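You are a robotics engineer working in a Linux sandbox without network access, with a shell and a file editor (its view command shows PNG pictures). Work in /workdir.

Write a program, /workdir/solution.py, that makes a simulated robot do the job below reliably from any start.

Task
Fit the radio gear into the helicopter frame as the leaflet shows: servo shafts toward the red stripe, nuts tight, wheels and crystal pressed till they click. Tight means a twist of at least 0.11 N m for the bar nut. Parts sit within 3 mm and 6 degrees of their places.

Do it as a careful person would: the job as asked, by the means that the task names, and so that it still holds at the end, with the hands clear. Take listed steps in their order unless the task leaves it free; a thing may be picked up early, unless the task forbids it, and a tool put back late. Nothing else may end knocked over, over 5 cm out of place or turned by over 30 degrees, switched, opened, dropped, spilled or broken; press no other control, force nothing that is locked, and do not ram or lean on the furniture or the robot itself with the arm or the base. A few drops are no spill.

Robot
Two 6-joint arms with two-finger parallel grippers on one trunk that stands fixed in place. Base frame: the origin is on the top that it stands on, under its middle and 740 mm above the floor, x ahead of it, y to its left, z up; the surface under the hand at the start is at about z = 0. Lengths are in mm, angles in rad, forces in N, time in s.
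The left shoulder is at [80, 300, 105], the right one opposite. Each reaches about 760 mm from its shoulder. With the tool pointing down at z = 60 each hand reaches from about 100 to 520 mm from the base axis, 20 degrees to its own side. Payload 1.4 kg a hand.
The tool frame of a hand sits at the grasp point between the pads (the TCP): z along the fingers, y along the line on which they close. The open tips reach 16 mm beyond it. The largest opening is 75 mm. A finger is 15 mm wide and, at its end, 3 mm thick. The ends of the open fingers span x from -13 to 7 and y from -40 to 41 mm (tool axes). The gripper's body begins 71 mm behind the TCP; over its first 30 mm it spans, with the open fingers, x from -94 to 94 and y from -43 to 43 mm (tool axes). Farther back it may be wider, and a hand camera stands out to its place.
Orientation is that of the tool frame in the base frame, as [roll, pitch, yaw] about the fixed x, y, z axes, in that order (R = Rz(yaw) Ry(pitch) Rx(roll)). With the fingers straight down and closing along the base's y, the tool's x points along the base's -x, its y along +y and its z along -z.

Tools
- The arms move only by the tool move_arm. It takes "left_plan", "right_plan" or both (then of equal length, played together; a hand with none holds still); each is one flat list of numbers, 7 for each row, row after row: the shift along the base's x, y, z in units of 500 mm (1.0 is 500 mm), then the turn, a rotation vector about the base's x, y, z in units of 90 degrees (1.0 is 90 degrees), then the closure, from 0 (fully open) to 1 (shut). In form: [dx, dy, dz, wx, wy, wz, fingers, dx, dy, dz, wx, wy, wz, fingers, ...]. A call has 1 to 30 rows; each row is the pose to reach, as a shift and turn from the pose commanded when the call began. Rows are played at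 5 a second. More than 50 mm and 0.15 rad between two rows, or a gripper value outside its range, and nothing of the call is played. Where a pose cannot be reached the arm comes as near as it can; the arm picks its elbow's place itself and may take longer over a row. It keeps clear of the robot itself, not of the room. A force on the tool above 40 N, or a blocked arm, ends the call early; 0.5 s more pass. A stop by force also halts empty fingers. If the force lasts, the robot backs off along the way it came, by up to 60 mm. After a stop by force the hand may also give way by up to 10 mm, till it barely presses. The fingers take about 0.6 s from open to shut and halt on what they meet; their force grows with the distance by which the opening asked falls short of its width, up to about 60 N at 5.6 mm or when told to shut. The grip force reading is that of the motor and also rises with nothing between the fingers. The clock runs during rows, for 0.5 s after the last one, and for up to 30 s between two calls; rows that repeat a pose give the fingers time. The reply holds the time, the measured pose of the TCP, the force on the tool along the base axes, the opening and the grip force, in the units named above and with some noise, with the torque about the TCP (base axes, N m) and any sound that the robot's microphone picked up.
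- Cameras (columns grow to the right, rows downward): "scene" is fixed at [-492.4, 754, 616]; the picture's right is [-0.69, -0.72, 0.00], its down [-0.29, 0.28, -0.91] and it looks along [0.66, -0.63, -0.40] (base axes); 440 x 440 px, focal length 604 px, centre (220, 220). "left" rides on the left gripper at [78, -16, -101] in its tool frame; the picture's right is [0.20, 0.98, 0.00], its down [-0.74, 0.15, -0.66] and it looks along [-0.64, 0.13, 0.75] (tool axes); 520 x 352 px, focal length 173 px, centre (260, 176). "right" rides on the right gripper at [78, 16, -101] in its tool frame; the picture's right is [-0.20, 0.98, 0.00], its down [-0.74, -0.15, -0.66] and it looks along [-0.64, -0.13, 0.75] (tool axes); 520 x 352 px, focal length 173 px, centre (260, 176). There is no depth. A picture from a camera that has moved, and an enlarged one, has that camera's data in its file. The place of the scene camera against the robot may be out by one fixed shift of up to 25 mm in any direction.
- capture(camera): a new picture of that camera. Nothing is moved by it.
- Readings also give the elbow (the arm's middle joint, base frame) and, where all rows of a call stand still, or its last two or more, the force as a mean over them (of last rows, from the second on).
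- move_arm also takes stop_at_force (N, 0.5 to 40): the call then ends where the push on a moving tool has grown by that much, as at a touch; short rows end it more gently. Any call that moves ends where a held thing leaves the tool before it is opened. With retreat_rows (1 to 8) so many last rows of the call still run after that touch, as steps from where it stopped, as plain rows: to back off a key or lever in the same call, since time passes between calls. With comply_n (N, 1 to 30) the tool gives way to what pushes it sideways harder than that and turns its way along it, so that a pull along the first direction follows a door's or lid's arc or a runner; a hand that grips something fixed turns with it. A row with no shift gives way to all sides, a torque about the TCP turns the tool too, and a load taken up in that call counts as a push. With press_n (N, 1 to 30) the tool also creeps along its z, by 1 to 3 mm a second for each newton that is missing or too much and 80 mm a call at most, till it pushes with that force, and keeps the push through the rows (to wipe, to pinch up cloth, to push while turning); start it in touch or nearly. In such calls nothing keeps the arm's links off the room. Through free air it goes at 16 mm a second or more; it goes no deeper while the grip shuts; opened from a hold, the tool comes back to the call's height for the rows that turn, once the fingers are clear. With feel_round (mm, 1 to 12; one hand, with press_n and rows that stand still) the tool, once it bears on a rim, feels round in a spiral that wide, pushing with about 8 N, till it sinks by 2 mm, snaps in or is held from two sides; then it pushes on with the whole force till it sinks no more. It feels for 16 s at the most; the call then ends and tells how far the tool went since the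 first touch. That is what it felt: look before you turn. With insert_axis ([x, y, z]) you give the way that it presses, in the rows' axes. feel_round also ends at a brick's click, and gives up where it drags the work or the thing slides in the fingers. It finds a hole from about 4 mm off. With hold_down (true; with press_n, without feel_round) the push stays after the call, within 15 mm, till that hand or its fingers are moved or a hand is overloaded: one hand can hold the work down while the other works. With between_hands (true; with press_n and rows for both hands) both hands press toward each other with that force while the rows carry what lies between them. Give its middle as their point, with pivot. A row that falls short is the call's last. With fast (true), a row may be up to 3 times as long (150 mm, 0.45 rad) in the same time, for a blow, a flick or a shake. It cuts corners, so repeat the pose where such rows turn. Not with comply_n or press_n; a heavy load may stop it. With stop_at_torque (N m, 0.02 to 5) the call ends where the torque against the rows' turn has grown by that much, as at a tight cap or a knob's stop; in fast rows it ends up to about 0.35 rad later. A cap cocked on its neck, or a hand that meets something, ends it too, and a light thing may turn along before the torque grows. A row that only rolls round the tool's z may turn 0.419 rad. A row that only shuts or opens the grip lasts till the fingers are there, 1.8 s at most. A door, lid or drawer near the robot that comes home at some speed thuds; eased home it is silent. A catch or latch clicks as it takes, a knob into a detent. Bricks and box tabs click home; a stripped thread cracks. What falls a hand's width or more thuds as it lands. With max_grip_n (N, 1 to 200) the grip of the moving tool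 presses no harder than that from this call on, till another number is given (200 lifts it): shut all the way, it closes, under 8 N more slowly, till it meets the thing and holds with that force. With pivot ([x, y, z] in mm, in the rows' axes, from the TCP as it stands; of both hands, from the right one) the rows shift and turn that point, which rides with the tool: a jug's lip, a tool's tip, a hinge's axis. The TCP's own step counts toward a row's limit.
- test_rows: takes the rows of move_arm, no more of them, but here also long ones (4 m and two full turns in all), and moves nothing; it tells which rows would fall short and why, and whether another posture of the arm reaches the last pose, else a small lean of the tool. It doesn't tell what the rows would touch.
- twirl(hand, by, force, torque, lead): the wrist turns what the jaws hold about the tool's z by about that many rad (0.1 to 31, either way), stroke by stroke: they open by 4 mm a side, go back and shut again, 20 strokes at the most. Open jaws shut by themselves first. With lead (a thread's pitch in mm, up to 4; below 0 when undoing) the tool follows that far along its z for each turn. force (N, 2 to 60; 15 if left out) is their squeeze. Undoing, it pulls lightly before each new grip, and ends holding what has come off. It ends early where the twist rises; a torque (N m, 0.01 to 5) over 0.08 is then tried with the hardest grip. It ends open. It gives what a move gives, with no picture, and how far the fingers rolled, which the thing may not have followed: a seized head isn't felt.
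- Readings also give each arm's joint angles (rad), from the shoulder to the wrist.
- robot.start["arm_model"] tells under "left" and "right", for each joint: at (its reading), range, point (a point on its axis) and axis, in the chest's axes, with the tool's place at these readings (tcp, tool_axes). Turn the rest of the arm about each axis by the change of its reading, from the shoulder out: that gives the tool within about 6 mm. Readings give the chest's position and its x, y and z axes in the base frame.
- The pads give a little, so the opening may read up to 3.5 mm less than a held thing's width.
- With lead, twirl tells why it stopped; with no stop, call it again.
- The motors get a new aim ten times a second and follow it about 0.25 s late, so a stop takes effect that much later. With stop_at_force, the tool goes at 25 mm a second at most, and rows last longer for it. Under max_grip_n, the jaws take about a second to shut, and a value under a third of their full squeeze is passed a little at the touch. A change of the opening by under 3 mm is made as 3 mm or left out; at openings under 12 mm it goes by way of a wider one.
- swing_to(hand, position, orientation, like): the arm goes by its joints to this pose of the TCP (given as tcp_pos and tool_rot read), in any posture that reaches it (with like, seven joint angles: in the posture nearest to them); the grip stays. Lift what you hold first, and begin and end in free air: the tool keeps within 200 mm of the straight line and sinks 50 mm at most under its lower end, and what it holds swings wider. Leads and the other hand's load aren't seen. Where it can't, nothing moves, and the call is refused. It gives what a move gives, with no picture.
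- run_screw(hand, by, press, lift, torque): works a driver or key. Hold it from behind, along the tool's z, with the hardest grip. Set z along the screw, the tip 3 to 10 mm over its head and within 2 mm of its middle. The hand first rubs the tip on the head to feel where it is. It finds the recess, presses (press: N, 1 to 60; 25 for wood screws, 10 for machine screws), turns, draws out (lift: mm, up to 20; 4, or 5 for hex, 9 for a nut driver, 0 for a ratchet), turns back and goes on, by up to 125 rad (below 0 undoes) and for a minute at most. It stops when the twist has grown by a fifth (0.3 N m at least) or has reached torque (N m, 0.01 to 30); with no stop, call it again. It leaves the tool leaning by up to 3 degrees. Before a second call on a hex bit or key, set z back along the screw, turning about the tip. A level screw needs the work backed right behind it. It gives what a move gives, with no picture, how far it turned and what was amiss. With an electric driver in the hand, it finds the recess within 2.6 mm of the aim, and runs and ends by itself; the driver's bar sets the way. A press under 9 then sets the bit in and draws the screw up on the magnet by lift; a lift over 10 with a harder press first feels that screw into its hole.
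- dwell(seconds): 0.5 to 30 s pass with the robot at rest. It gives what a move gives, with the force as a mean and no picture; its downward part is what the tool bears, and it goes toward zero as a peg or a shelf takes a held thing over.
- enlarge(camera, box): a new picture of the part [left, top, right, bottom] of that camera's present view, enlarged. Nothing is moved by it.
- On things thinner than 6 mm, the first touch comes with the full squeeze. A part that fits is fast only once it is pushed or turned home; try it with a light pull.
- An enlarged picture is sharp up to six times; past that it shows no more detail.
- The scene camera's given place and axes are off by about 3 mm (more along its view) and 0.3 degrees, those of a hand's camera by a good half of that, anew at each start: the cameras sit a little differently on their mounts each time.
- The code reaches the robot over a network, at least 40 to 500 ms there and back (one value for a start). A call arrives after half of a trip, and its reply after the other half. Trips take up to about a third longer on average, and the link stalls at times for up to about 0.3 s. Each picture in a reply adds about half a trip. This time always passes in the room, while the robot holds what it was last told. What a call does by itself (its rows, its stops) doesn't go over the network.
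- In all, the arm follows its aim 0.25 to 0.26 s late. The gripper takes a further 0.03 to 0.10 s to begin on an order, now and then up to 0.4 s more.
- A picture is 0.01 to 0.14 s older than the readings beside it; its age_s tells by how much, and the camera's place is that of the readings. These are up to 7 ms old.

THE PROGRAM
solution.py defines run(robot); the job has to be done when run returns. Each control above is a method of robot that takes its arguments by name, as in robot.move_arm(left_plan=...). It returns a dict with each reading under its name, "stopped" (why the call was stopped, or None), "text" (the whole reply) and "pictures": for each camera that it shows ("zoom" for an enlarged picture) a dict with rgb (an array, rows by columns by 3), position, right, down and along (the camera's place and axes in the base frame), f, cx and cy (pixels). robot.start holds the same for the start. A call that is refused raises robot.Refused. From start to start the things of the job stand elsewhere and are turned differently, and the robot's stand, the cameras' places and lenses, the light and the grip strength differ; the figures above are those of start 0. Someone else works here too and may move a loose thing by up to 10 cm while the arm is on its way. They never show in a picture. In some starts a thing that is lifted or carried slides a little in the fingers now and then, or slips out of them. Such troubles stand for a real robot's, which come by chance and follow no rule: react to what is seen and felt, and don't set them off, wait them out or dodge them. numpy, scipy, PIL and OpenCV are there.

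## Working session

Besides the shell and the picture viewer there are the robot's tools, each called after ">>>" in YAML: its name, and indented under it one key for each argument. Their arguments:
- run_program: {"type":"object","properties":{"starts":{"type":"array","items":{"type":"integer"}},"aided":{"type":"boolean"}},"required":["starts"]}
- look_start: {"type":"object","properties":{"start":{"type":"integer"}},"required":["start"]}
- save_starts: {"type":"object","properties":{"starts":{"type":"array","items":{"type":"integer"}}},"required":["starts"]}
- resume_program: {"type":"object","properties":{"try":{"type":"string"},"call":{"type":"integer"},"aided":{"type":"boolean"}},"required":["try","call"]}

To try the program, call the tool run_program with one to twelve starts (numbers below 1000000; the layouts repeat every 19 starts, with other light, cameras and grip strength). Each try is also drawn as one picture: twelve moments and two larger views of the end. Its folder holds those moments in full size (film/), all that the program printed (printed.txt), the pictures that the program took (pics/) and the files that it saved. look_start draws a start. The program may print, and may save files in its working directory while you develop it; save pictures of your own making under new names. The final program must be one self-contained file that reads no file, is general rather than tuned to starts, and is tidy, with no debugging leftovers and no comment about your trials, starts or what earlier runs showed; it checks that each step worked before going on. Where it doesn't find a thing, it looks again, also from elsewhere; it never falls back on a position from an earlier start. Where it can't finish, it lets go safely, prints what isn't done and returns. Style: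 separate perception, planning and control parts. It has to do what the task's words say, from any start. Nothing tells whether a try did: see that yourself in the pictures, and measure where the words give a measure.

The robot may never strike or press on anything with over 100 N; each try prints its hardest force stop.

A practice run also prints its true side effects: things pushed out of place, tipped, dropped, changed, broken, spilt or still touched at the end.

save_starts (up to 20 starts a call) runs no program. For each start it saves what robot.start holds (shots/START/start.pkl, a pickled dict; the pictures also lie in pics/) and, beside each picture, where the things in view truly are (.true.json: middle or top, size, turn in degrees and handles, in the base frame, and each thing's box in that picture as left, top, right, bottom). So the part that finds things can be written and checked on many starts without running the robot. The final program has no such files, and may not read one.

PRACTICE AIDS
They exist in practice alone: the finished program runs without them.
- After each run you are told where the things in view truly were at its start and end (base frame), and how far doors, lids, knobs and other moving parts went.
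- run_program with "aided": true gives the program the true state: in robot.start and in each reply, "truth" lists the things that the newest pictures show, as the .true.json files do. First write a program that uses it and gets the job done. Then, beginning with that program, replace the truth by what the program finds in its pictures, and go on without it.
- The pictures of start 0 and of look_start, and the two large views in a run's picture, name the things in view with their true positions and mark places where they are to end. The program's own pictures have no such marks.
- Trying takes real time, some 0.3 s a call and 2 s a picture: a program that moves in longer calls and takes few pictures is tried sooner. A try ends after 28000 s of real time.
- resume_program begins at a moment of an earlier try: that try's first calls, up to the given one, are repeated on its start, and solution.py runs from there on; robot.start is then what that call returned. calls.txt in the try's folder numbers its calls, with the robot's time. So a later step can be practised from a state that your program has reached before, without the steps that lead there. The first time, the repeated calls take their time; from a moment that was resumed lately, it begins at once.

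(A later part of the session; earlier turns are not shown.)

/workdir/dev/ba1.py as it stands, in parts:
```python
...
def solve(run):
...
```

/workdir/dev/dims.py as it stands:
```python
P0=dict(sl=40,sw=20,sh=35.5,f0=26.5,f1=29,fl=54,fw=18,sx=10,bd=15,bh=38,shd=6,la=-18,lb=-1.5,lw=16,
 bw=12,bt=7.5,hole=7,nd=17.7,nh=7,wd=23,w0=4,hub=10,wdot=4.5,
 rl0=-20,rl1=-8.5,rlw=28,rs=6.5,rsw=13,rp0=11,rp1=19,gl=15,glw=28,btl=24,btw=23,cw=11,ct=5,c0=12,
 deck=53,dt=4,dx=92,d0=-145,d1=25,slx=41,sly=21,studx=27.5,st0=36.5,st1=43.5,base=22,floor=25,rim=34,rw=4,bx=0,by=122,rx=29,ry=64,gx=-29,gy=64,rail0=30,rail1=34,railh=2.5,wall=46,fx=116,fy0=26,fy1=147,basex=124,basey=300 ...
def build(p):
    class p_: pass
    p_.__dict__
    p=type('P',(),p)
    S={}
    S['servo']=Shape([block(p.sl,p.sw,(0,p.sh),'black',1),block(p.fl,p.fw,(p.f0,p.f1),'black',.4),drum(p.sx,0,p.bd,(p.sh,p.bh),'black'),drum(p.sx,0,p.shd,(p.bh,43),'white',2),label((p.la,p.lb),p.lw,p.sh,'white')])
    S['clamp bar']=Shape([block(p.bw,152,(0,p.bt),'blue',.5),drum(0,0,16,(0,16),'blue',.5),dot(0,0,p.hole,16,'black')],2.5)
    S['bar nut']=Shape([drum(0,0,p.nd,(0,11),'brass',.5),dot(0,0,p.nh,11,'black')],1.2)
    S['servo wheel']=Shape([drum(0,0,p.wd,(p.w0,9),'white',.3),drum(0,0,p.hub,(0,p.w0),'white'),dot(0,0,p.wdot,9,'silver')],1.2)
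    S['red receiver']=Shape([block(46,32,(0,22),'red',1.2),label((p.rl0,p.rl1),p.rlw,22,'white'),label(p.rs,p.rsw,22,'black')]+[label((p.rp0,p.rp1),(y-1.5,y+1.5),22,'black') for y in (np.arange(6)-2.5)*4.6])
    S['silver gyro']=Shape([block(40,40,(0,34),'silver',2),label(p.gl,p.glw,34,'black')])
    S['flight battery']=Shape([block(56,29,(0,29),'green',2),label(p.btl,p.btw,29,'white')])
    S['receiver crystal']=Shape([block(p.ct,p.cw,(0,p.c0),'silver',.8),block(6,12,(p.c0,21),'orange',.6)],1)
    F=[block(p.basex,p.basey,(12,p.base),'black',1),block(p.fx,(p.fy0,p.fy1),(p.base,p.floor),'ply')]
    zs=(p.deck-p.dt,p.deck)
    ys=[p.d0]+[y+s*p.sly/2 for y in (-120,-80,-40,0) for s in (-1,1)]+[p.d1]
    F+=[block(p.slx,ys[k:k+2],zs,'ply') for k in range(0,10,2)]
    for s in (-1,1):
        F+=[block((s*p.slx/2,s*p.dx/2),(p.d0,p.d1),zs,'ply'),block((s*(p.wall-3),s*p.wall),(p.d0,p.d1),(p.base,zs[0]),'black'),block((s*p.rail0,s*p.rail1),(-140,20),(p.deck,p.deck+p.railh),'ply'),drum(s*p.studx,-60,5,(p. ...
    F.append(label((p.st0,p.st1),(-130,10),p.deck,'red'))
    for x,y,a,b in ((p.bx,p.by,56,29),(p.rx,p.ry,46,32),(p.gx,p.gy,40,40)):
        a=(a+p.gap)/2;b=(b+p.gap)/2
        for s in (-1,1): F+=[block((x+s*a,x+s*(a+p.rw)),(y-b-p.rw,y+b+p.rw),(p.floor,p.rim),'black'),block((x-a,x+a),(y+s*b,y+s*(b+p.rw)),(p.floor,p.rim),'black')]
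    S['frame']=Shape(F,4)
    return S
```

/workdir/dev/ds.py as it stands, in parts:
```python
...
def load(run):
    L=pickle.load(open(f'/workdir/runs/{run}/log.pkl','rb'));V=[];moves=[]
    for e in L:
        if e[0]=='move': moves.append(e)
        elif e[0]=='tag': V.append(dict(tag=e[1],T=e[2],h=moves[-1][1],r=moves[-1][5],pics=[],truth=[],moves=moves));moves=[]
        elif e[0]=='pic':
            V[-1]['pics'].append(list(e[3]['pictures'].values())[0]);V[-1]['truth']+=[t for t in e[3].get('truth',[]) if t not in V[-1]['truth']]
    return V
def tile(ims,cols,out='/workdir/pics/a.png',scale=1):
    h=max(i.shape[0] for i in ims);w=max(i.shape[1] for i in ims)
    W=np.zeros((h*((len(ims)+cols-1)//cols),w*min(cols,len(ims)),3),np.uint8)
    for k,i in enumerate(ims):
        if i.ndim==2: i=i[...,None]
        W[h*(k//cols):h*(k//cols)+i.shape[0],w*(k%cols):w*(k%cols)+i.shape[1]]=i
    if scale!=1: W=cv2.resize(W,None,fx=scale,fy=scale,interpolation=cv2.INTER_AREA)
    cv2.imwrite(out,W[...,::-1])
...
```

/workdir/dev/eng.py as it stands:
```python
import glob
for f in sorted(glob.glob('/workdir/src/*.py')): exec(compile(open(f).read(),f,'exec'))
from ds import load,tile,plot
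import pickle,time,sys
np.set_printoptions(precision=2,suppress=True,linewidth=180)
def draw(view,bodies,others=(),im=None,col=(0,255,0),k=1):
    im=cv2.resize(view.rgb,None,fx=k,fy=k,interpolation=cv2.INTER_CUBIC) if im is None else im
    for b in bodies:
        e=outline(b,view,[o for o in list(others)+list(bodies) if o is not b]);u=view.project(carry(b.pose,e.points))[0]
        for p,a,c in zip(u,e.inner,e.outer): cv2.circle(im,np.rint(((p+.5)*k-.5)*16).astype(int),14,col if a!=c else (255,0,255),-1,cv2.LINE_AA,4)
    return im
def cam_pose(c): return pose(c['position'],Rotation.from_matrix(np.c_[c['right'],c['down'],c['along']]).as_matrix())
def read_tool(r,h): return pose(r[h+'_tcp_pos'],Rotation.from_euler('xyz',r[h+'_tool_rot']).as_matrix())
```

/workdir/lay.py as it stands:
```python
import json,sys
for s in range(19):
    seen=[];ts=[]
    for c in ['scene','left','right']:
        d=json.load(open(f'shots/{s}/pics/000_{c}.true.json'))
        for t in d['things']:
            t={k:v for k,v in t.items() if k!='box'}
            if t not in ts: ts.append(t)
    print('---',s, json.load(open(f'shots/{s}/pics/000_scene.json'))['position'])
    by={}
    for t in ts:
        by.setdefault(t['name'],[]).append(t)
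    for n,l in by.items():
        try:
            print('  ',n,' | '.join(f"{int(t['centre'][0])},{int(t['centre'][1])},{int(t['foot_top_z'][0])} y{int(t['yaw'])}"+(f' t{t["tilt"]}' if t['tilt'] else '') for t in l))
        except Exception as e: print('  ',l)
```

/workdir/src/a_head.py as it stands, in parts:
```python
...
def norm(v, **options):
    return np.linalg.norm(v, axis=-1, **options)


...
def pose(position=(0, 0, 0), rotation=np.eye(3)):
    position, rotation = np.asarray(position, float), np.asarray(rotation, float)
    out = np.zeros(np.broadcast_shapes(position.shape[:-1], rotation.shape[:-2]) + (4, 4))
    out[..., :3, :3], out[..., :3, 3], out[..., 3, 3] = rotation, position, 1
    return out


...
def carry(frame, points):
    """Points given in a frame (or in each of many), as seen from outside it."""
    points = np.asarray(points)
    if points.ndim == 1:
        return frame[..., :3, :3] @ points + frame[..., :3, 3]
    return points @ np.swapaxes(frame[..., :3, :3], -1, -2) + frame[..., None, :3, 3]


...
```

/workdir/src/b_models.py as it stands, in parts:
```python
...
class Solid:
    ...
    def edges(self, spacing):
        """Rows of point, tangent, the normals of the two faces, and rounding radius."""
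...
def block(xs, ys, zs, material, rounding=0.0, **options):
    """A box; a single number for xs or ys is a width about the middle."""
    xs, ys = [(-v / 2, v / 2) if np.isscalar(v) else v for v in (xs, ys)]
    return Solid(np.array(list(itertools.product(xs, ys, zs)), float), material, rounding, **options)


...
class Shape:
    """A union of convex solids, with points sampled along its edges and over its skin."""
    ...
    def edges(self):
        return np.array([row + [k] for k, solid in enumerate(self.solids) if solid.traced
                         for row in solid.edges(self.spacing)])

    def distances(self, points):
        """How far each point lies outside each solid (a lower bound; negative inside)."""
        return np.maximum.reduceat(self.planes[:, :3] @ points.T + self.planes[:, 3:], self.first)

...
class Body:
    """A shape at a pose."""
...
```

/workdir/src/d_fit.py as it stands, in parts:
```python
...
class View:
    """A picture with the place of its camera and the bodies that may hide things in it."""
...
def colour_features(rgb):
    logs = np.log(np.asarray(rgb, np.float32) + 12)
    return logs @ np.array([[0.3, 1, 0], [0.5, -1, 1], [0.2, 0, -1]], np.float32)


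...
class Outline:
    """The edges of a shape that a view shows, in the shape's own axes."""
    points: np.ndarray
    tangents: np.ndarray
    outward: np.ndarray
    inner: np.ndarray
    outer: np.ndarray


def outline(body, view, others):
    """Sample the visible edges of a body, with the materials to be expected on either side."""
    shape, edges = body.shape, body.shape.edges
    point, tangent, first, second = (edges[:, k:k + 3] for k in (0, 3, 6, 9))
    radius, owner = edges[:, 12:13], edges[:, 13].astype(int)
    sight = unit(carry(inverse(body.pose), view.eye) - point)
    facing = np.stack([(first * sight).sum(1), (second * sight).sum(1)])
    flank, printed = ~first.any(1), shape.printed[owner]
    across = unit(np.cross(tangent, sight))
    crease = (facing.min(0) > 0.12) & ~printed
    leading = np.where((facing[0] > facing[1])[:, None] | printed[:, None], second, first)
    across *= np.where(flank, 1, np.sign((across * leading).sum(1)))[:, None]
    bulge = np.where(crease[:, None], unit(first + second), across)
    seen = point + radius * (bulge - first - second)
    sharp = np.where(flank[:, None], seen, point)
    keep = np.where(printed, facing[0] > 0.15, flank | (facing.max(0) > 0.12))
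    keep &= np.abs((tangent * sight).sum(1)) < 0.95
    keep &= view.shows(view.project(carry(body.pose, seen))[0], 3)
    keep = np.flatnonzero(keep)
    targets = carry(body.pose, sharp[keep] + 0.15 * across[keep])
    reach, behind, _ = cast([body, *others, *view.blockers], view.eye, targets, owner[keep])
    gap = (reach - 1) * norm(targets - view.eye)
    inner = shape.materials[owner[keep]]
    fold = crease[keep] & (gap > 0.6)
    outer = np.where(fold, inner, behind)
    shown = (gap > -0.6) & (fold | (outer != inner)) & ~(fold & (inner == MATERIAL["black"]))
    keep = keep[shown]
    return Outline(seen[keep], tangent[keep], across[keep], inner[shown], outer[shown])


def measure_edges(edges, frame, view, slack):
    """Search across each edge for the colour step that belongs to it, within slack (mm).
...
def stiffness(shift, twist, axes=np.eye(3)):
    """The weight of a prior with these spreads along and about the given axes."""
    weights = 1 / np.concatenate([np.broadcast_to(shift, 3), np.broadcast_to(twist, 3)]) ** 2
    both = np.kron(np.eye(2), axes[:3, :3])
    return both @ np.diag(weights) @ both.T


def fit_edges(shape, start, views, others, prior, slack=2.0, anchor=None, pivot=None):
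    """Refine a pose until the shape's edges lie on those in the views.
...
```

```bash
cd /workdir && cat dev/x0.py dev/look0.py dev/kin.py; python3 lay.py | head -150
```

```text
import numpy as np, time, pickle, os
from scipy.spatial.transform import Rotation as Rot
DOWN=np.diag([-1.,1,-1])
def Rz(a): return Rot.from_rotvec([0,0,np.radians(a)]).as_matrix()
def Ry(a): return Rot.from_rotvec([0,np.radians(a),0]).as_matrix()
def Rx(a): return Rot.from_rotvec([np.radians(a),0,0]).as_matrix()
LOG=[]
class Arm:
    def __init__(s,robot,h):
        s.r=robot;s.h=h;s.upd(robot.start);s.cp=s.p.copy();s.cR=s.R.copy();s.g=0.
    def upd(s,r):
        s.last=r
        s.p=np.array(r[s.h+'_tcp_pos']);s.R=Rot.from_euler('xyz',r[s.h+'_tool_rot']).as_matrix()
        s.q=np.array(r[s.h+'_joint angles']);s.F=np.array(r[s.h+'_wrist_force'])
    def move(s,p=None,R=None,g=None,step=40,astep=.14,hold=0,**kw):
        p=s.cp if p is None else np.array(p,float);R=s.cR if R is None else R;g=s.g if g is None else g
        d=p-s.cp;w=Rot.from_matrix(R@s.cR.T).as_rotvec()
        n=max(1,int(np.ceil(max(np.linalg.norm(d)/step,np.linalg.norm(w)/astep))))
        rows=[]
        for i in list(range(1,n+1))+[n]*hold: rows+=list(d*i/n/500)+list(w*i/n/(np.pi/2))+[g]
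        t=time.time()
        r=s.r.move_arm(**{s.h+'_plan':[float(x) for x in rows]},**kw)
        s.dt=time.time()-t
        s.cp=p;s.cR=R;s.g=g;s.upd(r)
        LOG.append(('move',s.h,p,R,g,r))
        return r
    def show(s,tag=''):
        print(tag,s.h,'t',s.last['time_s'],'real %.2f'%s.dt,'cmd',np.round(s.cp,1),'err',np.round(s.p-s.cp,1),'rot',np.round(np.degrees(Rot.from_matrix(s.R@s.cR.T).as_rotvec()),2),'F',s.F,'w',s.last[s.h+'_width'],s.last['stopped'],list(s.last['pictures']))
    def cap(s,cam=None,box=None):
        t=time.time()
        cam=cam or s.h
        r=s.r.capture(camera=cam) if box is None else s.r.enlarge(camera=cam,box=box)
        s.dt=time.time()-t
        LOG.append(('pic',cam,box,r,s.last))
        return r
def save():
    pickle.dump(LOG,open('log.pkl','wb'))
def jmove(A,q1,g=None,hold=1):
    h=A.h;q0=ik(h,A.cp,A.cR);g=A.g if g is None else g
    N=1
    while True:
        path=[fk(h,q0+(q1-q0)*i/N) for i in range(N+1)]
        if all(np.linalg.norm(a[0]-b[0])<45 and Rot.from_matrix(a[1]@b[1].T).magnitude()<.14 for a,b in zip(path,path[1:])): break
        N+=1
    path=path[1:]+path[-1:]*hold
    while path:
        part,path=path[:20],path[20:];rows=[]
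        for pp,RR in part: rows+=list((pp-A.cp)/500)+list(Rot.from_matrix(RR@A.cR.T).as_rotvec()/(np.pi/2))+[g]
        r=A.r.move_arm(**{h+'_plan':[float(x) for x in rows]})
        A.cp,A.cR=part[-1];A.g=g;A.upd(r);LOG.append(('move',h,A.cp,A.cR,g,r))
        if r['stopped']: print(r['stopped']);break
def mount(h):
    s=1 if h=='right' else -1
    return Rot.from_matrix(np.c_[[-.203*s,.979,0],[-.738,-.153*s,-.657],[-.643,-.133*s,.754]]).as_matrix(),np.array([77.6,16.1*s,-101.2])
HULL=np.array([[7,40,16],[7,-40,16],[-97,63,-53],[-97,-63,-53],[100,30,-95],[100,-30,-95],[7,63,-55],[7,-63,-55]])
def lowest(h,q):
    p,R=fk(h,q);P=HULL@R.T+p;return P[:,2].min(),P[:,0].max()
def plan_look(h,q0,T,D,xmax,zmin,pref=None,els=(90,75,60,45)):
    mR,mp=mount(h);best=[]
    for u,v in ((260,90),(260,50),(200,90),(320,90)):
        d=np.array([(u-260)/173,(v-176)/173,1]);d/=np.linalg.norm(d)
        B=Rot.align_vectors([[0,0,1]],[d])[0].as_matrix()
        for el in els:
            for az in ([0] if el==90 else range(0,360,30)):
                for ro in range(0,360,20):
                    V=Rz(az)@Ry(90+el)@Rz(ro);R=V@B@mR.T;p=T-V[:,2]*D-R@mp
                    q=ik(h,p,R)
                    if q is None or (q<LO+.1).any() or (q>HI-.1).any(): continue
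                    best.append(((90-el)/15+np.abs(q-q0).max()*.5+(abs(u-260)+abs(v-90))/100+(pref(q) if pref else 0),len(best),q))
    for c,_,q in sorted(best):
        L=np.array([lowest(h,q0+(q-q0)*t) for t in np.linspace(.1,1,10)])
        if L[:,0].min()>zmin and L[:,1].max()<xmax: return q
import numpy as np
from scipy.spatial.transform import Rotation as Rot
def rx(a):c,s=np.cos(a),np.sin(a);return np.array([[1,0,0],[0,c,-s],[0,s,c]])
def ry(a):c,s=np.cos(a),np.sin(a);return np.array([[c,0,s],[0,1,0],[-s,0,c]])
def rz(a):c,s=np.cos(a),np.sin(a);return np.array([[c,-s,0],[s,c,0],[0,0,1]])
def unify(h,q):
    s=-1 if h=='left' else 1
    return np.array([s*q[0],q[1],q[3],q[4],s*(q[5]-np.pi/2),s*q[6]])
def fk(h,q,full=False):
    p=np.array([60,300 if h=='left' else -300,105.]);R=np.eye(3);P=[];A=[]
    for off,f,ax,a in zip(([0,0,0],[20,0,0],[0,0,264],[-60,0,245],[0,0,74],[0,0,0]),(rz,ry,ry,ry,rx,rz),(2,1,1,1,0,2),q):
        p=p+R@off;R=R@f(a);P.append(p);A.append(R[:,ax])
    p=p+R@[44,0,166.3]
    return (p,R,np.array(P),np.array(A)) if full else (p,R)
LO=np.array([-2.58,-1.535,.035,-1.535,-1.535,-2.059]);HI=np.array([2.58,2.059,3.054,1.535,1.535,2.059])
def ik(h,p,R):
    W=p-R@[44,0,166.3]-[60,300 if h=='left' else -300,105.]
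    q1=np.arctan2(W[1],W[0]);M=rz(-q1)@R
    q5=-np.arcsin(M[1,2]);th=np.arctan2(M[0,2],M[2,2])%(2*np.pi);q6=np.arctan2(M[1,0],M[1,1])
    x=np.hypot(W[0],W[1])-20-74*np.sin(th);z=W[2]-74*np.cos(th)
    a=264;b=np.hypot(60,245);c=(x*x+z*z-a*a-b*b)/(2*a*b)
    if abs(c)>1: return None
    e=np.arccos(c);q2=np.arctan2(x,z)-np.arctan2(b*np.sin(e),a+b*np.cos(e));q3=e+np.arctan2(60,245)
    return np.array([q1,q2,q3,th-q2-q3,q5,q6])
def ok(h,p,R,m=.05):
    q=ik(h,np.array(p,float),R)
    return q is not None and (q>LO+m).all() and (q<HI-m).all()
--- 0 [-492.4, 754.0, 616.0]
   servo 410,-132,12 y-90 | 437,-197,12 y-63 | 309,-137,12 y-57 | 320,-192,12 y-90
   clamp bar 255,63,12 y-90 | 163,70,12 y92
   flight battery 235,282,12 y-23
   silver gyro 410,278,12 y-90
   red receiver 301,262,12 y167
   bar nut 255,-57,12 y-90 | 201,-104,12 y119
   servo wheel 250,-112,12 y-90 | 250,-167,12 y-90 | 148,-126,0 y153 | 105,-38,0 y30
   receiver crystal 376,237,12 y-108 t90
--- 1 [-245.6, 607.9, 396.9]
   servo 430,-131,12 y-7 | 380,-187,12 y165 | 300,-130,12 y26 | 320,-192,12 y-90
   clamp bar 255,63,12 y-90 | 164,120,12 y-127
   flight battery 144,-2,-1 y-101 t17
   silver gyro 410,278,12 y-90
   red receiver 313,280,12 y145
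   bar nut 267,-68,12 y65 | 143,-95,-3 y82 t90
   servo wheel 257,-215,12 y-112 | 250,-167,12 y-90 | -17,-108,0 y-33 | 179,-201,12 y38
   receiver crystal 283,26,12 y-135 t90
--- 2 [10.3, 1119.7, 372.9]
   servo 477,-147,12 y86 | 301,-55,12 y167 | 370,-132,12 y-90 | 292,-250,0 y121 t90
   clamp bar 305,63,12 y-90 | 177,118,-2 y-101 t90
   flight battery 226,319,12 y30
   silver gyro 473,266,12 y-155
   red receiver 339,212,12 y2
   bar nut 344,-38,12 y-101 | 277,166,12 y-70
   servo wheel 300,-167,12 y-90
   receiver crystal 334,134,12 y35 t90
   [{'name': 'orange t-shirt', 'centre': [307.0, -376.0, 37.0], 'corners': [[200.0, -360.0, 2.0], [322.0, -469.0, 14.0], [411.0, -380.0, 12.0], [329.0, -271.0, 12.0]], 'top_z': 108.0, 'own_corners': [[327.0, -431.0, 3.0], [290.0, -377.0, 1.0], [324.0, -284.0, 1.0], [357.0, -355.0, 1.0]], 'lies_open': 0.17, 'neck': [324.0, -337.0, 53.0]}]
   red tape gun 324,459,0 y2
   helicopter frame 430,68,12 y-90
--- 3 [-482.3, -811.6, 406.7]
   servo 457,-145,12 y93 | 505,-211,12 y28 | 370,-132,12 y-90 | 383,-182,12 y57
   clamp bar 305,63,12 y-90 | 245,109,12 y91
   flight battery 237,332,12 y169
   silver gyro 460,278,12 y-90
   red receiver 377,256,12 y-102
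   bar nut 345,163,12 y0 | 109,-165,0 y-73
   servo wheel 286,-211,12 y119 | 159,-78,0 y12 | 135,46,0 y159
   receiver crystal 333,279,12 y70 t90
   [{'name': 'orange t-shirt', 'centre': [307.0, -376.0, 37.0], 'corners': [[200.0, -360.0, 2.0], [322.0, -469.0, 14.0], [411.0, -380.0, 12.0], [283.0, -266.0, 3.0]], 'top_z': 108.0, 'own_corners': [[327.0, -431.0, 3.0], [290.0, -377.0, 1.0], [325.0, -284.0, 1.0], [357.0, -355.0, 1.0]], 'lies_open': 0.17, 'neck': [324.0, -337.0, 53.0]}]
--- 4 [-254.2, 577.4, 397.5]
   servo 457,-110,12 y89 | 466,-162,12 y138 | 370,-132,12 y-90 | 370,-192,12 y-90
   clamp bar 320,95,12 y-94 | 164,111,0 y14 t6
   flight battery 221,332,12 y52
   silver gyro 460,278,12 y-90
   red receiver 337,253,12 y85
   bar nut 307,-34,12 y-93 | 200,-139,0 y-165
   servo wheel 300,-112,12 y-90 | 311,-199,12 y-155 | 213,52,12 y89 | 214,-39,12 y16
   receiver crystal 345,215,12 y-90 t90
--- 5 [-85.8, -96.2, 1242.9]
   servo 460,-132,12 y-90 | 507,-193,12 y80 | 370,-132,12 y-90 | 320,-254,0 y-152 t90
   clamp bar 321,50,12 y104 | 250,63,12 y-90
   flight battery 227,282,12 y117
   silver gyro 471,269,12 y-128
   red receiver 329,244,12 y28
   bar nut 339,-85,12 y25 | 142,-12,0 y-150
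   servo wheel 300,-112,12 y-90 | 412,-229,-4 y96 t33 | 168,-222,0 y-147 | 159,-104,0 y-117
   receiver crystal 344,170,12 y115 t90
--- 6 [33.7, 1077.0, 433.6]
   servo 475,-148,12 y-118 | 460,-192,12 y-90 | 385,-134,12 y-36 | 322,-170,12 y-1
   clamp bar 305,63,12 y-90 | 187,177,0 y-137 t8
   flight battery 225,-7,12 y-98
   silver gyro 460,278,12 y-90
   red receiver 398,270,12 y115
   bar nut 308,177,12 y-180
   servo wheel 300,-112,12 y-90 | 315,-228,-5 y19 t35 | 160,48,0 y148
   receiver crystal 317,285,12 y169 t90
   [{'name': 'orange t-shirt', 'centre': [307.0, -376.0, 37.0], 'corners': [[200.0, -360.0, 2.0], [322.0, -469.0, 14.0], [411.0, -380.0, 12.0], [283.0, -266.0, 3.0]], 'top_z': 108.0, 'own_corners': [[327.0, -431.0, 3.0], [290.0, -377.0, 1.0], [325.0, -284.0, 1.0], [357.0, -355.0, 1.0]], 'lies_open': 0.17, 'neck': [324.0, -337.0, 53.0]}]
   red tape gun 324,459,0 y2
--- 7 [-205.1, 573.5, 474.8]
   servo 414,-148,12 y77 | 460,-192,12 y-90 | 342,-137,12 y10 | 370,-192,12 y-90
   clamp bar 341,63,12 y-94 | 199,257,-1 y83 t28
   flight battery 280,244,12 y-91
   silver gyro 460,278,12 y-90
   red receiver 375,268,12 y-90
   bar nut 305,-57,12 y-90 | 216,19,12 y25
   servo wheel 312,-209,12 y37 | 297,-95,12 y-111 | 204,-90,-2 y89 t65 | 121,-72,0 y-3
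   receiver crystal 340,210,12 y98 t90
--- 8 [36.4, -693.4, 390.4]
   servo 460,-132,12 y-90 | 460,-192,12 y-90 | 370,-132,12 y-90 | 299,-219,12 y121
   clamp bar 305,63,12 y-90 | 206,195,0 y-24 t9
   flight battery 218,299,12 y177
   silver gyro 460,278,12 y-90
   red receiver 362,277,12 y-31
   bar nut 329,-61,12 y-152
   servo wheel 300,-112,12 y-90 | 365,-196,12 y-22 | 219,-182,12 y6 | 221,-61,12 y163
   receiver crystal 349,161,12 y-143 t90
   [{'name': 'orange t-shirt', 'centre': [307.0, -376.0, 37.0], 'corners': [[200.0, -360.0, 2.0], [322.0, -469.0, 14.0], [411.0, -380.0, 12.0], [283.0, -266.0, 3.0]], 'top_z': 108.0, 'own_corners': [[327.0, -431.0, 3.0], [290.0, -377.0, 1.0], [325.0, -284.0, 1.0], [357.0, -355.0, 1.0]], 'lies_open': 0.17, 'neck': [324.0, -337.0, 53.0]}]
--- 9 [-281.1, 589.6, 386.8]
   servo 460,-132,12 y-90 | 448,-218,12 y42 | 370,-132,12 y-90 | 374,-253,0 y-62 t90
   clamp bar 305,63,12 y-90 | 206,92,0 y138 t11
   flight battery 212,344,12 y-38
   silver gyro 489,275,12 y0
   red receiver 352,262,12 y-150
   bar nut 305,-57,12 y-90
   servo wheel 300,-112,12 y-90 | 288,-227,-6 y165 t61 | 152,8,0 y84 | 205,-50,-1 y90 t73
   receiver crystal 418,-102,12 y156 t90
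   [{'name': 'orange t-shirt', 'centre': [307.0, -376.0, 37.0], 'corners': [[200.0, -360.0, 2.0], [322.0, -470.0, 14.0], [411.0, -380.0, 12.0], [283.0, -266.0, 3.0]], 'top_z': 108.0, 'own_corners': [[327.0, -431.0, 3.0], [290.0, -377.0, 1.0], [325.0, -284.0, 1.0], [357.0, -355.0, 1.0]], 'lies_open': 0.17, 'neck': [324.0, -337.0, 53.0]}]
--- 10 [-36.1, 902.1, 378.9]
   servo 460,68,12 y-90 | 494,16,12 y-170 | 370,68,12 y-90 | 425,-6,12 y49
   clamp bar 305,263,12 y-90 | 181,331,0 y121 t10
   flight battery 212,482,12 y12
   silver gyro 487,473,12 y135
   red receiver 375,468,12 y-90
   bar nut 340,141,12 y-157 | 200,98,-2 y-60 t39
   servo wheel 297,154,12 y-7 | 300,33,12 y-90 | 158,203,0 y-24
   receiver crystal 310,375,12 y-1 t90
   helicopter frame 430,268,12 y-90
--- 11 [-36.9, -323.0, 851.6]
   servo 460,-82,12 y-90 | 480,-122,12 y105 | 370,-82,12 y-90 | 399,-157,12 y24
   clamp bar 305,113,12 y-90 | 189,230,0 y98
   flight battery 174,102,0 y168 t90
   silver gyro 460,328,12 y-90
   red receiver 375,318,12 y-90
   bar nut 335,-14,12 y-72 | 120,60,0 y158
   servo wheel 300,-62,12 y-90 | 300,-117,12 y-90 | 217,-34,12 y-107 | 96,4,0 y-166
   receiver crystal 350,98,12 y-66 t90
--- 12 [138.5, -735.2, 387.7]
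   servo 432,-138,12 y-9 | 536,-191,0 y-149 t90 | 394,-130,12 y-3 | 384,-219,12 y104
   clamp bar 305,63,12 y-90 | 245,118,12 y66
   flight battery 227,304,12 y-89
   silver gyro 437,288,12 y-16
   red receiver 375,268,12 y-90
   bar nut 349,-139,12 y-139 | 167,-62,0 y60
   servo wheel 295,-39,12 y101 | 447,-206,12 y-2 | 126,-120,0 y-168 | 237,-1,12 y-16
   receiver crystal 337,36,12 y-167 t90
--- 13 [-148.7, 792.4, 539.1]
   servo 460,68,12 y-90 | 500,28,12 y-97 | 370,68,12 y-90 | 352,-62,0 y131 t90
   clamp bar 305,263,12 y-90 | 187,420,0 y-172 t7
   flight battery 244,511,12 y-112
   silver gyro 473,457,12 y4
   red receiver 357,474,12 y108
   bar nut 330,163,12 y1 | 280,366,12 y145
   servo wheel 300,88,12 y-90 | 150,-8,0 y-46 | 58,163,0 y53
   receiver crystal 325,421,12 y-121 t90
   helicopter frame 430,268,12 y-90
--- 14 [102.3, -207.7, 932.8]
   servo 460,-132,12 y-90 | 496,-206,12 y-122 | 370,-132,12 y-90 | 343,-189,12 y168
   clamp bar 305,63,12 y-90 | 189,140,0 y-4 t7
   flight battery 223,337,12 y-100
   silver gyro 460,278,12 y-90
   red receiver 334,285,12 y10
   bar nut 322,165,12 y169 | 161,41,0 y-6
   servo wheel 300,-112,12 y-90 | 300,-167,12 y-90 | 166,-171,0 y18 | 118,-121,0 y16
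   receiver crystal 497,259,12 y-100 t90
--- 15 [-389.1, -848.8, 403.6]
   servo 485,-126,12 y172 | 460,-192,12 y-90 | 345,126,12 y-179 | 368,-239,-3 y-5 t25
   clamp bar 305,63,12 y-90 | 226,105,12 y90
   flight battery 280,326,12 y-1
   silver gyro 460,278,12 y-90
```

View /workdir/pics/a.png

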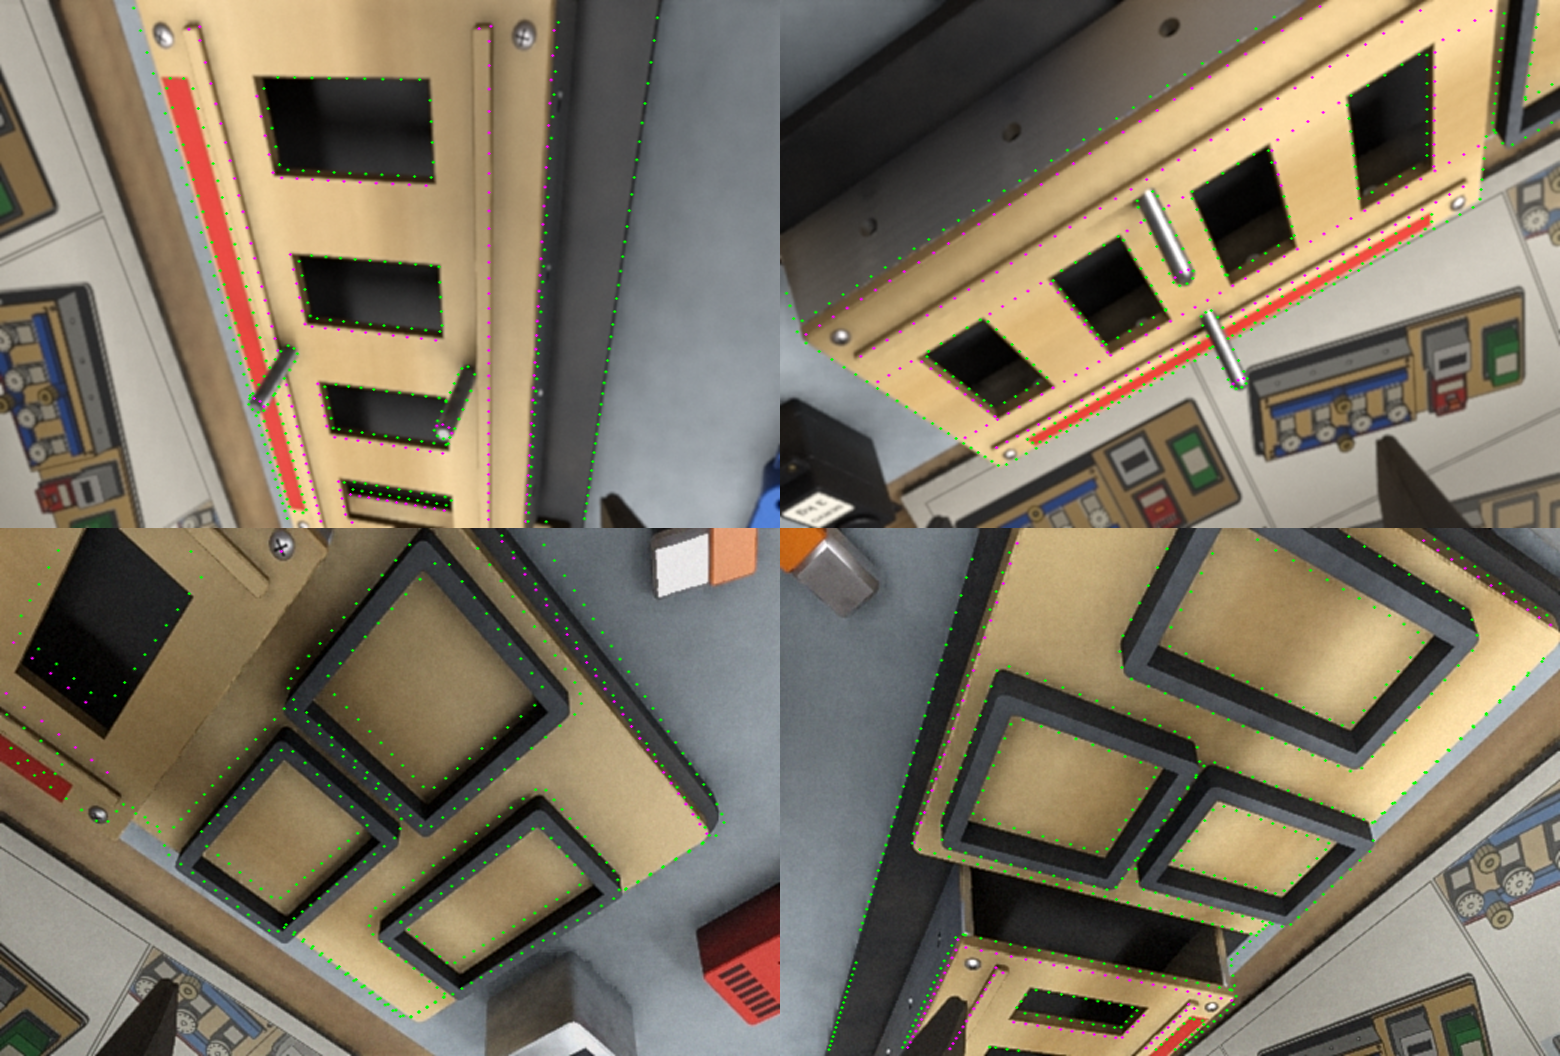

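View /workdir/start0/pics/000_scene.png

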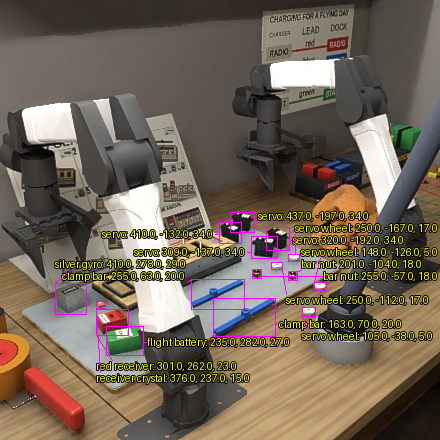

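```bash
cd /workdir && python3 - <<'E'
import re
s=open('src/d_fit.py').read()
s=s.replace("""    outer: np.ndarray

""","""    outer: np.ndarray
    index: np.ndarray

""",1).replace("inner[shown], outer[shown])","inner[shown], outer[shown], keep)")
open('src/d_fit.py','w').write(s)
E
cd dev && cat > g2.py <<'E'
from eng import *
C=pickle.load(open('close.pkl','rb'))
for k,c in enumerate(C): print(k,c['h'],c['T'],[round(p['f']) for p in c['pics']],c['cams'][0][:3,3])
tile([c['pics'][2]['rgb'] for c in C if c['T'][0]!=430],6,scale=.55)
E
python3 g2.py
```

```text
0 right (370, -132, 34) [346, 346, 1032] [ 300.88 -243.71  210.49]
1 right (370, -132, 34) [346, 346, 1032] [227.11 -52.93 173.22]
2 right (486, -251, 10) [346, 346, 1032] [ 379.19 -309.35  184.25]
3 right (486, -251, 10) [346, 346, 1032] [ 343.25 -171.81  152.14]
4 right (318, -44, 18) [346, 346, 1032] [ 256.72 -151.17  184.77]
5 right (318, -44, 18) [346, 346, 1032] [153.38 -44.65 155.47]
6 right (300, -112, 17) [346, 346, 1032] [ 297.62 -236.83  192.54]
7 right (300, -112, 17) [346, 346, 1032] [ 135.82 -113.47  157.92]
8 right (184, -20, 5) [346, 346, 1034] [ 246.18 -131.88  182.02]
9 right (184, -20, 5) [346, 346, 1034] [  41.37 -103.55  146.44]
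10 right (430, -20, 53) [346, 346, 516] [ 364.96 -127.86  229.77]
11 right (430, -20, 53) [346, 346, 516] [261.92 -18.23 188.43]
12 right (430, 10, 53) [346, 346, 517] [ 366.97 -102.4   232.92]
13 right (430, 10, 53) [346, 346, 516] [262.19  12.73 187.29]
14 left (175, 205, 8) [346, 346, 516] [ 69.9  141.1  186.13]
15 left (175, 205, 8) [346, 346, 516] [ 29.55 269.86 163.48]
16 left (305, 63, 20) [346, 346, 516] [186.41  56.72 205.89]
17 left (305, 63, 20) [346, 346, 516] [288.17 220.11 172.76]
18 left (271, 228, 27) [346, 346, 1032] [180.18 160.5  220.77]
19 left (271, 228, 27) [346, 346, 1032] [180.12 354.98 180.43]
20 left (452, 251, 29) [346, 346, 1032] [351.06 187.33 220.4 ]
21 left (452, 251, 29) [346, 346, 1032] [300.77 315.24 172.12]
22 left (375, 268, 23) [346, 346, 1032] [324.11 151.42 209.69]
23 left (375, 268, 23) [346, 346, 1032] [227.16 330.21 173.85]
24 left (341, 157, 15) [346, 346, 1032] [246.33  88.79 203.24]
25 left (341, 157, 15) [346, 346, 1032] [250.86 283.69 168.65]
26 left (310, 198, 15) [346, 346, 1032] [216.07 128.14 199.62]
27 left (310, 198, 15) [346, 346, 1032] [219.08 325.57 170.12]
28 left (430, 50, 53) [346, 346, 516] [312.41  49.05 243.8 ]
29 left (430, 50, 53) [346, 346, 516] [333.21 182.51 193.31]
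30 left (430, 150, 30) [346, 346, 516] [330.99  78.39 220.69]
31 left (430, 150, 30) [346, 346, 516] [335.84 277.49 177.82]
```

View /workdir/pics/a.png

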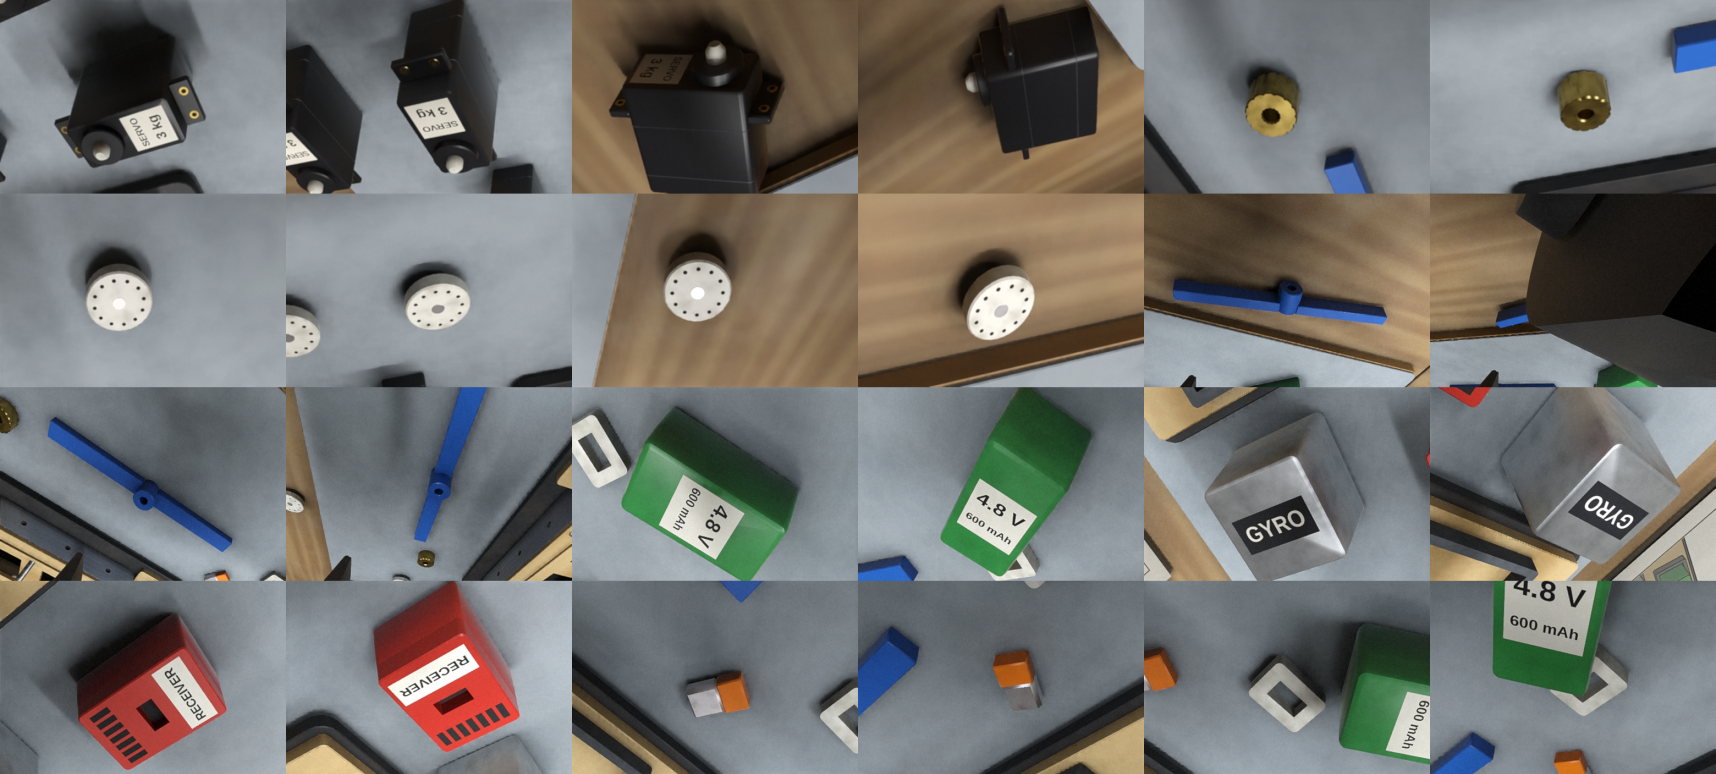

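```bash
cd /workdir/dev && cat > ref.py <<'E'
def refine(name,P,free,obs,others,iters=(1.,.7,.5,.35,.25,.2,.2),prior=None,sig=1.5,build=build):
    """obs: list of [views,pose]"""
    P=dict(P);P00=dict(P);prior=stiffness(5,.05) if prior is None else prior
    for slack in iters:
        S=build(P)[name];D=[]
        for k in free:
            for eps in (1e-2,-1e-2):
                e=build({**P,k:P[k]+eps})[name].edges
                if e.shape==S.edges.shape and np.abs(e-S.edges).max()<.1: break
            else:
                from scipy.spatial import cKDTree
                e=e[cKDTree(e).query(S.edges)[1]]
            D.append(np.clip((e-S.edges)/eps,-1.1,1.1))
        D=np.array(D);H=np.eye(len(free))/sig**2;g=np.array([P00[k]-P[k] for k in free])/sig**2;sup=[]
        for o in obs:
            f=fit_edges(S,o[1],o[0],others,prior,slack);o[1]=f.pose;sup.append(f.support)
            A=np.zeros((6+len(free),)*2);b=np.zeros(6+len(free));A[:6,:6]+=prior;c=carry(o[1],S.middle)
            for v in o[0]:
                e=outline(Body(S,o[1]),v,others)
                if len(e.points)<4: continue
                found,w,st,sl=measure_edges(e,o[1],v,slack)
                E=S.edges[e.index];rr=np.maximum(E[:,12:13],1e-6)
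                d=D[:,e.index,:3]+D[:,e.index,12:13]*((e.points-E[:,:3])/rr)
                J=np.c_[sl,np.cross(carry(o[1],e.points)-c,sl),np.einsum('knj,nj->nk',d@o[1][:3,:3].T,sl)]
                w=w*.5;A+=J.T@(J*w[:,None]);b+=J.T@(found*w)
            K=np.linalg.solve(A[:6,:6],A[:6,6:]);H+=A[6:,6:]-A[6:,:6]@K;g+=b[6:]-K.T@b[:6]
        dx=np.linalg.solve(H,g)
        for k,d in zip(free,dx): P[k]+=d
    sd=np.sqrt(np.diag(np.linalg.inv(H)))
    print(name,np.round(sup,2),' '.join('%s=%.2f(%.2f)'%(k,P[k],s) for k,s in zip(free,sd)))
    return P
E
cat > g3.py <<'E'
from eng import *
exec(open('dims.py').read());exec(open('ref.py').read())
C=pickle.load(open('close.pkl','rb'));mc=colour_features([140,150,160])
ground=Body(Shape([block((-219,79),(-290,290),(0,12),'mat'),block(2000,2000,(-10,0),'wood')]),pose([436,73,-1]))
S=build(P0);obs=[]
for k in (10,11,12,13,28,29,30,31):
    c=C[k];vs=[View(p,cam,mc) for p,cam in zip(c['pics'],c['cams'])]
    f=max((fit_edges(S['frame'],pose([436+a,73+b,-1]),vs,[ground],stiffness(3,.01),3) for a,b in ((0,0),(4,0),(0,4),(-4,0),(0,-4))),key=lambda f:f.support)
    obs.append([vs,f.pose])
P=refine('frame',P0,'dt dx d0 d1 slx sly studx st0 st1 base floor rim rw by rx ry gx gy rail0 rail1 railh wall fx fy0 fy1 gap basex basey'.split(),obs,[ground])
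S=build(P)
tile([draw(obs[k][0][2],[Body(S['frame'],obs[k][1])],[ground],k=1.5) for k in (0,3,6,7)],2)
E
python3 g3.py
```

```text
frame [0.73 0.76 0.72 0.73 0.81 0.83 0.84 0.8 ] dt=3.50(0.03) dx=88.76(0.05) d0=-144.23(0.04) d1=25.03(0.04) slx=40.37(0.05) sly=20.79(0.03) studx=27.42(0.03) st0=37.18(0.04) st1=43.96(0.04) base=23.89(0.07) floor=27.34(0.05) rim=34.91(0.05) rw=3.68(0.03) by=121.83(0.06) rx=29.11(0.04) ry=63.91(0.04) gx=-28.99(0.03) gy=63.89(0.04) rail0=29.86(0.05) rail1=33.95(0.03) railh=2.64(0.03) wall=43.63(0.10) fx=115.36(0.07) fy0=26.52(0.05) fy1=146.39(0.07) gap=1.71(0.04) basex=122.83(0.06) basey=297.67(0.14)
```

View /workdir/pics/a.png

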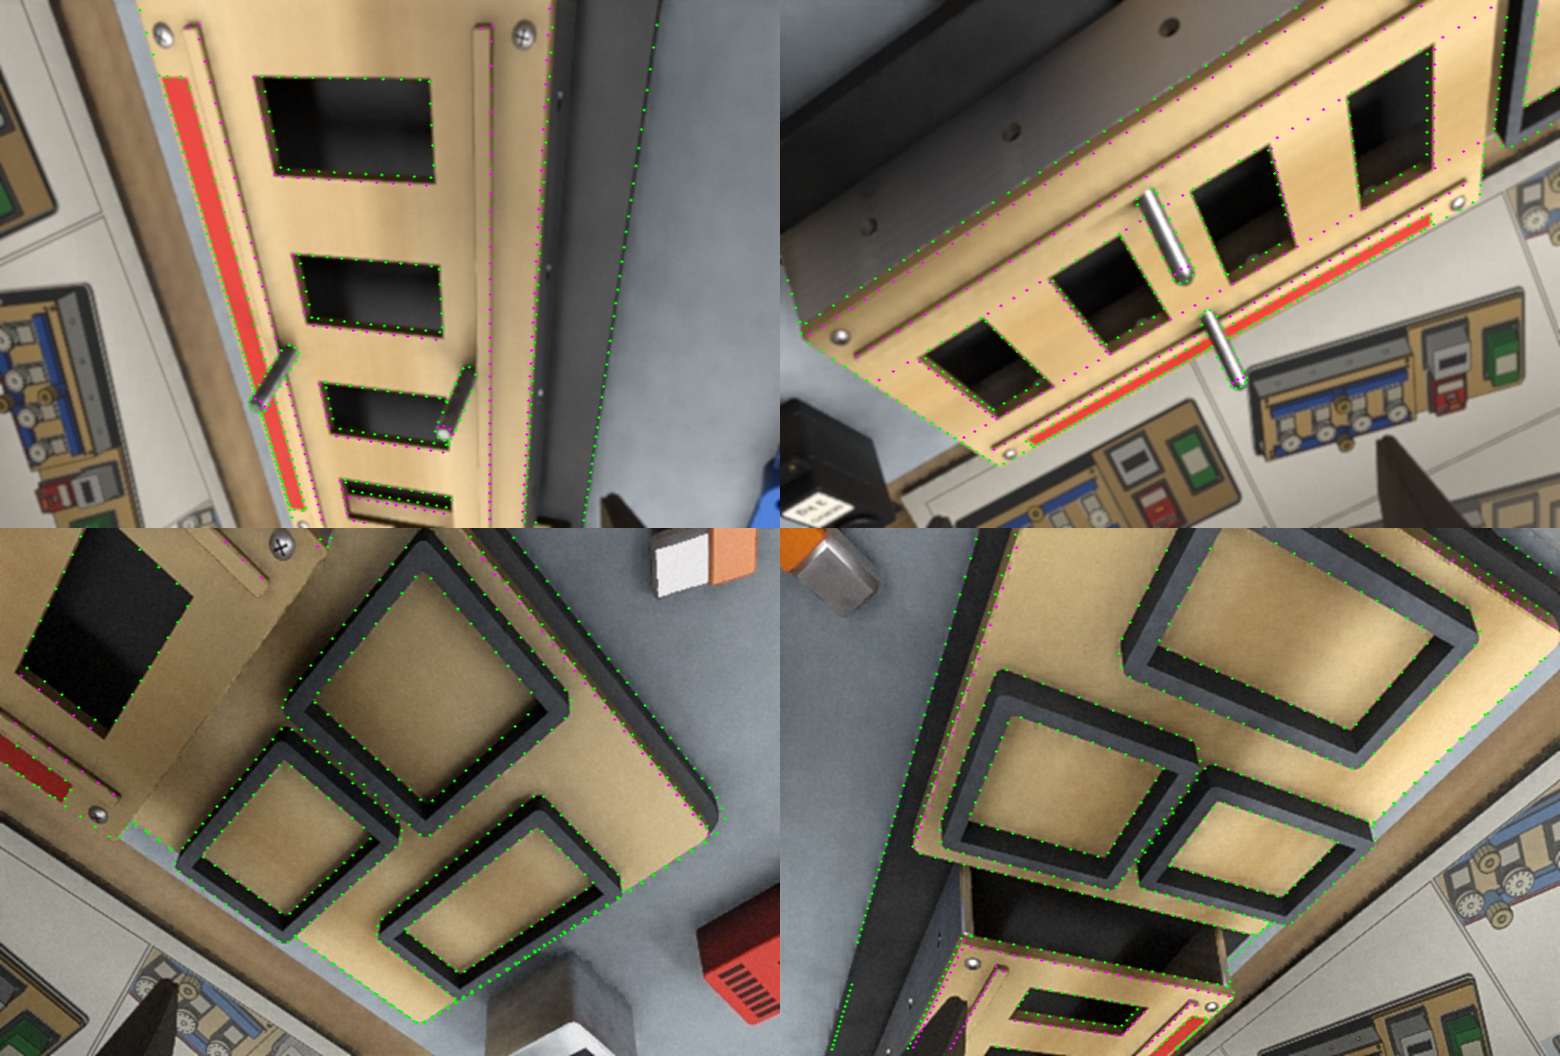

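```bash
cd /workdir && python3 - <<'E'
s=open('src/b_models.py').read()
s=s.replace("""        return np.array([row + [k] for k, solid in enumerate(self.solids) if solid.traced
                         for row in solid.edges(self.spacing)])
""","""        rows = np.array([row + [k] for k, solid in enumerate(self.solids) if solid.traced
                         for row in solid.edges(self.spacing)])
        owner, aside = rows[:, 13].astype(int), 0.05 * (rows[:, 6:9] - rows[:, 9:12])
        alike = (self.materials[:, None] == self.materials[owner]) & (np.arange(len(self.solids))[:, None] != owner)
        inside = np.minimum(self.distances(rows[:, :3] + aside), self.distances(rows[:, :3] - aside)) < 0
        return rows[~(inside & alike).any(0)]
""")
open('src/b_models.py','w').write(s)
s=open('dev/dims.py').read()
s=s.replace("zs=(p.deck-p.dt,p.deck)","zs=(p.deck-.2,p.deck)").replace("(p.base,zs[0]),'black')","(p.base,zs[0]),'black',traced=False)")
s+="""
P0.update(dx=88.7,d0=-144.5,slx=40.6,sly=20.7,st0=37.1,st1=44,base=24,floor=27.3,rim=35,rw=3.7,wall=43.6,gap=1.7,basex=123,basey=298)
"""
open('dev/dims.py','w').write(s)
E
cd dev && sed -i "s/'dt dx d0/'deck dx d0/" g3.py && python3 g3.py && cat > g4.py <<'E'
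from eng import *
exec(open('dims.py').read());exec(open('ref.py').read())
C=pickle.load(open('close.pkl','rb'));mc=colour_features([140,150,160])
ground=Body(Shape([block((-219,79),(-290,290),(0,12),'mat'),block(2000,2000,(-10,0),'wood')]),pose([436,73,-1]))
T=[]
for c in C:
    for t in c['truth']:
        if 'size' in t and not any(t['name']==u['name'] and norm(np.subtract(t['centre'],u['centre']))<3 for u in T): T.append(t)
for t in T: print(t)
E
python3 g4.py | cut -c1-250
```

```text
frame [0.77 0.82 0.76 0.82 0.84 0.84 0.84 0.82] deck=52.34(0.06) dx=89.89(0.05) d0=-144.69(0.04) d1=25.22(0.04) slx=40.75(0.04) sly=20.68(0.02) studx=27.47(0.03) st0=37.29(0.04) st1=44.07(0.04) base=23.21(0.09) floor=26.63(0.07) rim=34.19(0.08) rw=3.68(0.03) by=122.06(0.05) rx=29.22(0.04) ry=64.09(0.04) gx=-28.91(0.03) gy=64.06(0.04) rail0=29.92(0.05) rail1=34.01(0.03) railh=2.54(0.03) wall=43.60(1.50) fx=115.40(0.07) fy0=26.69(0.05) fy1=146.64(0.07) gap=1.74(0.04) basex=123.00(0.06) basey=298.51(0.12)
```

```bash
cd /workdir/dev && python3 - <<'E' | cut -c1-260
import pickle,json,glob
C=pickle.load(open('close.pkl','rb'))
seen=set()
for c in C:
    for t in c['truth']:
        k=(t['name'],tuple(round(x/3) for x in t.get('centre',[0])))
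        if k not in seen: seen.add(k);print(t)
E
```

```text
(no output)
```

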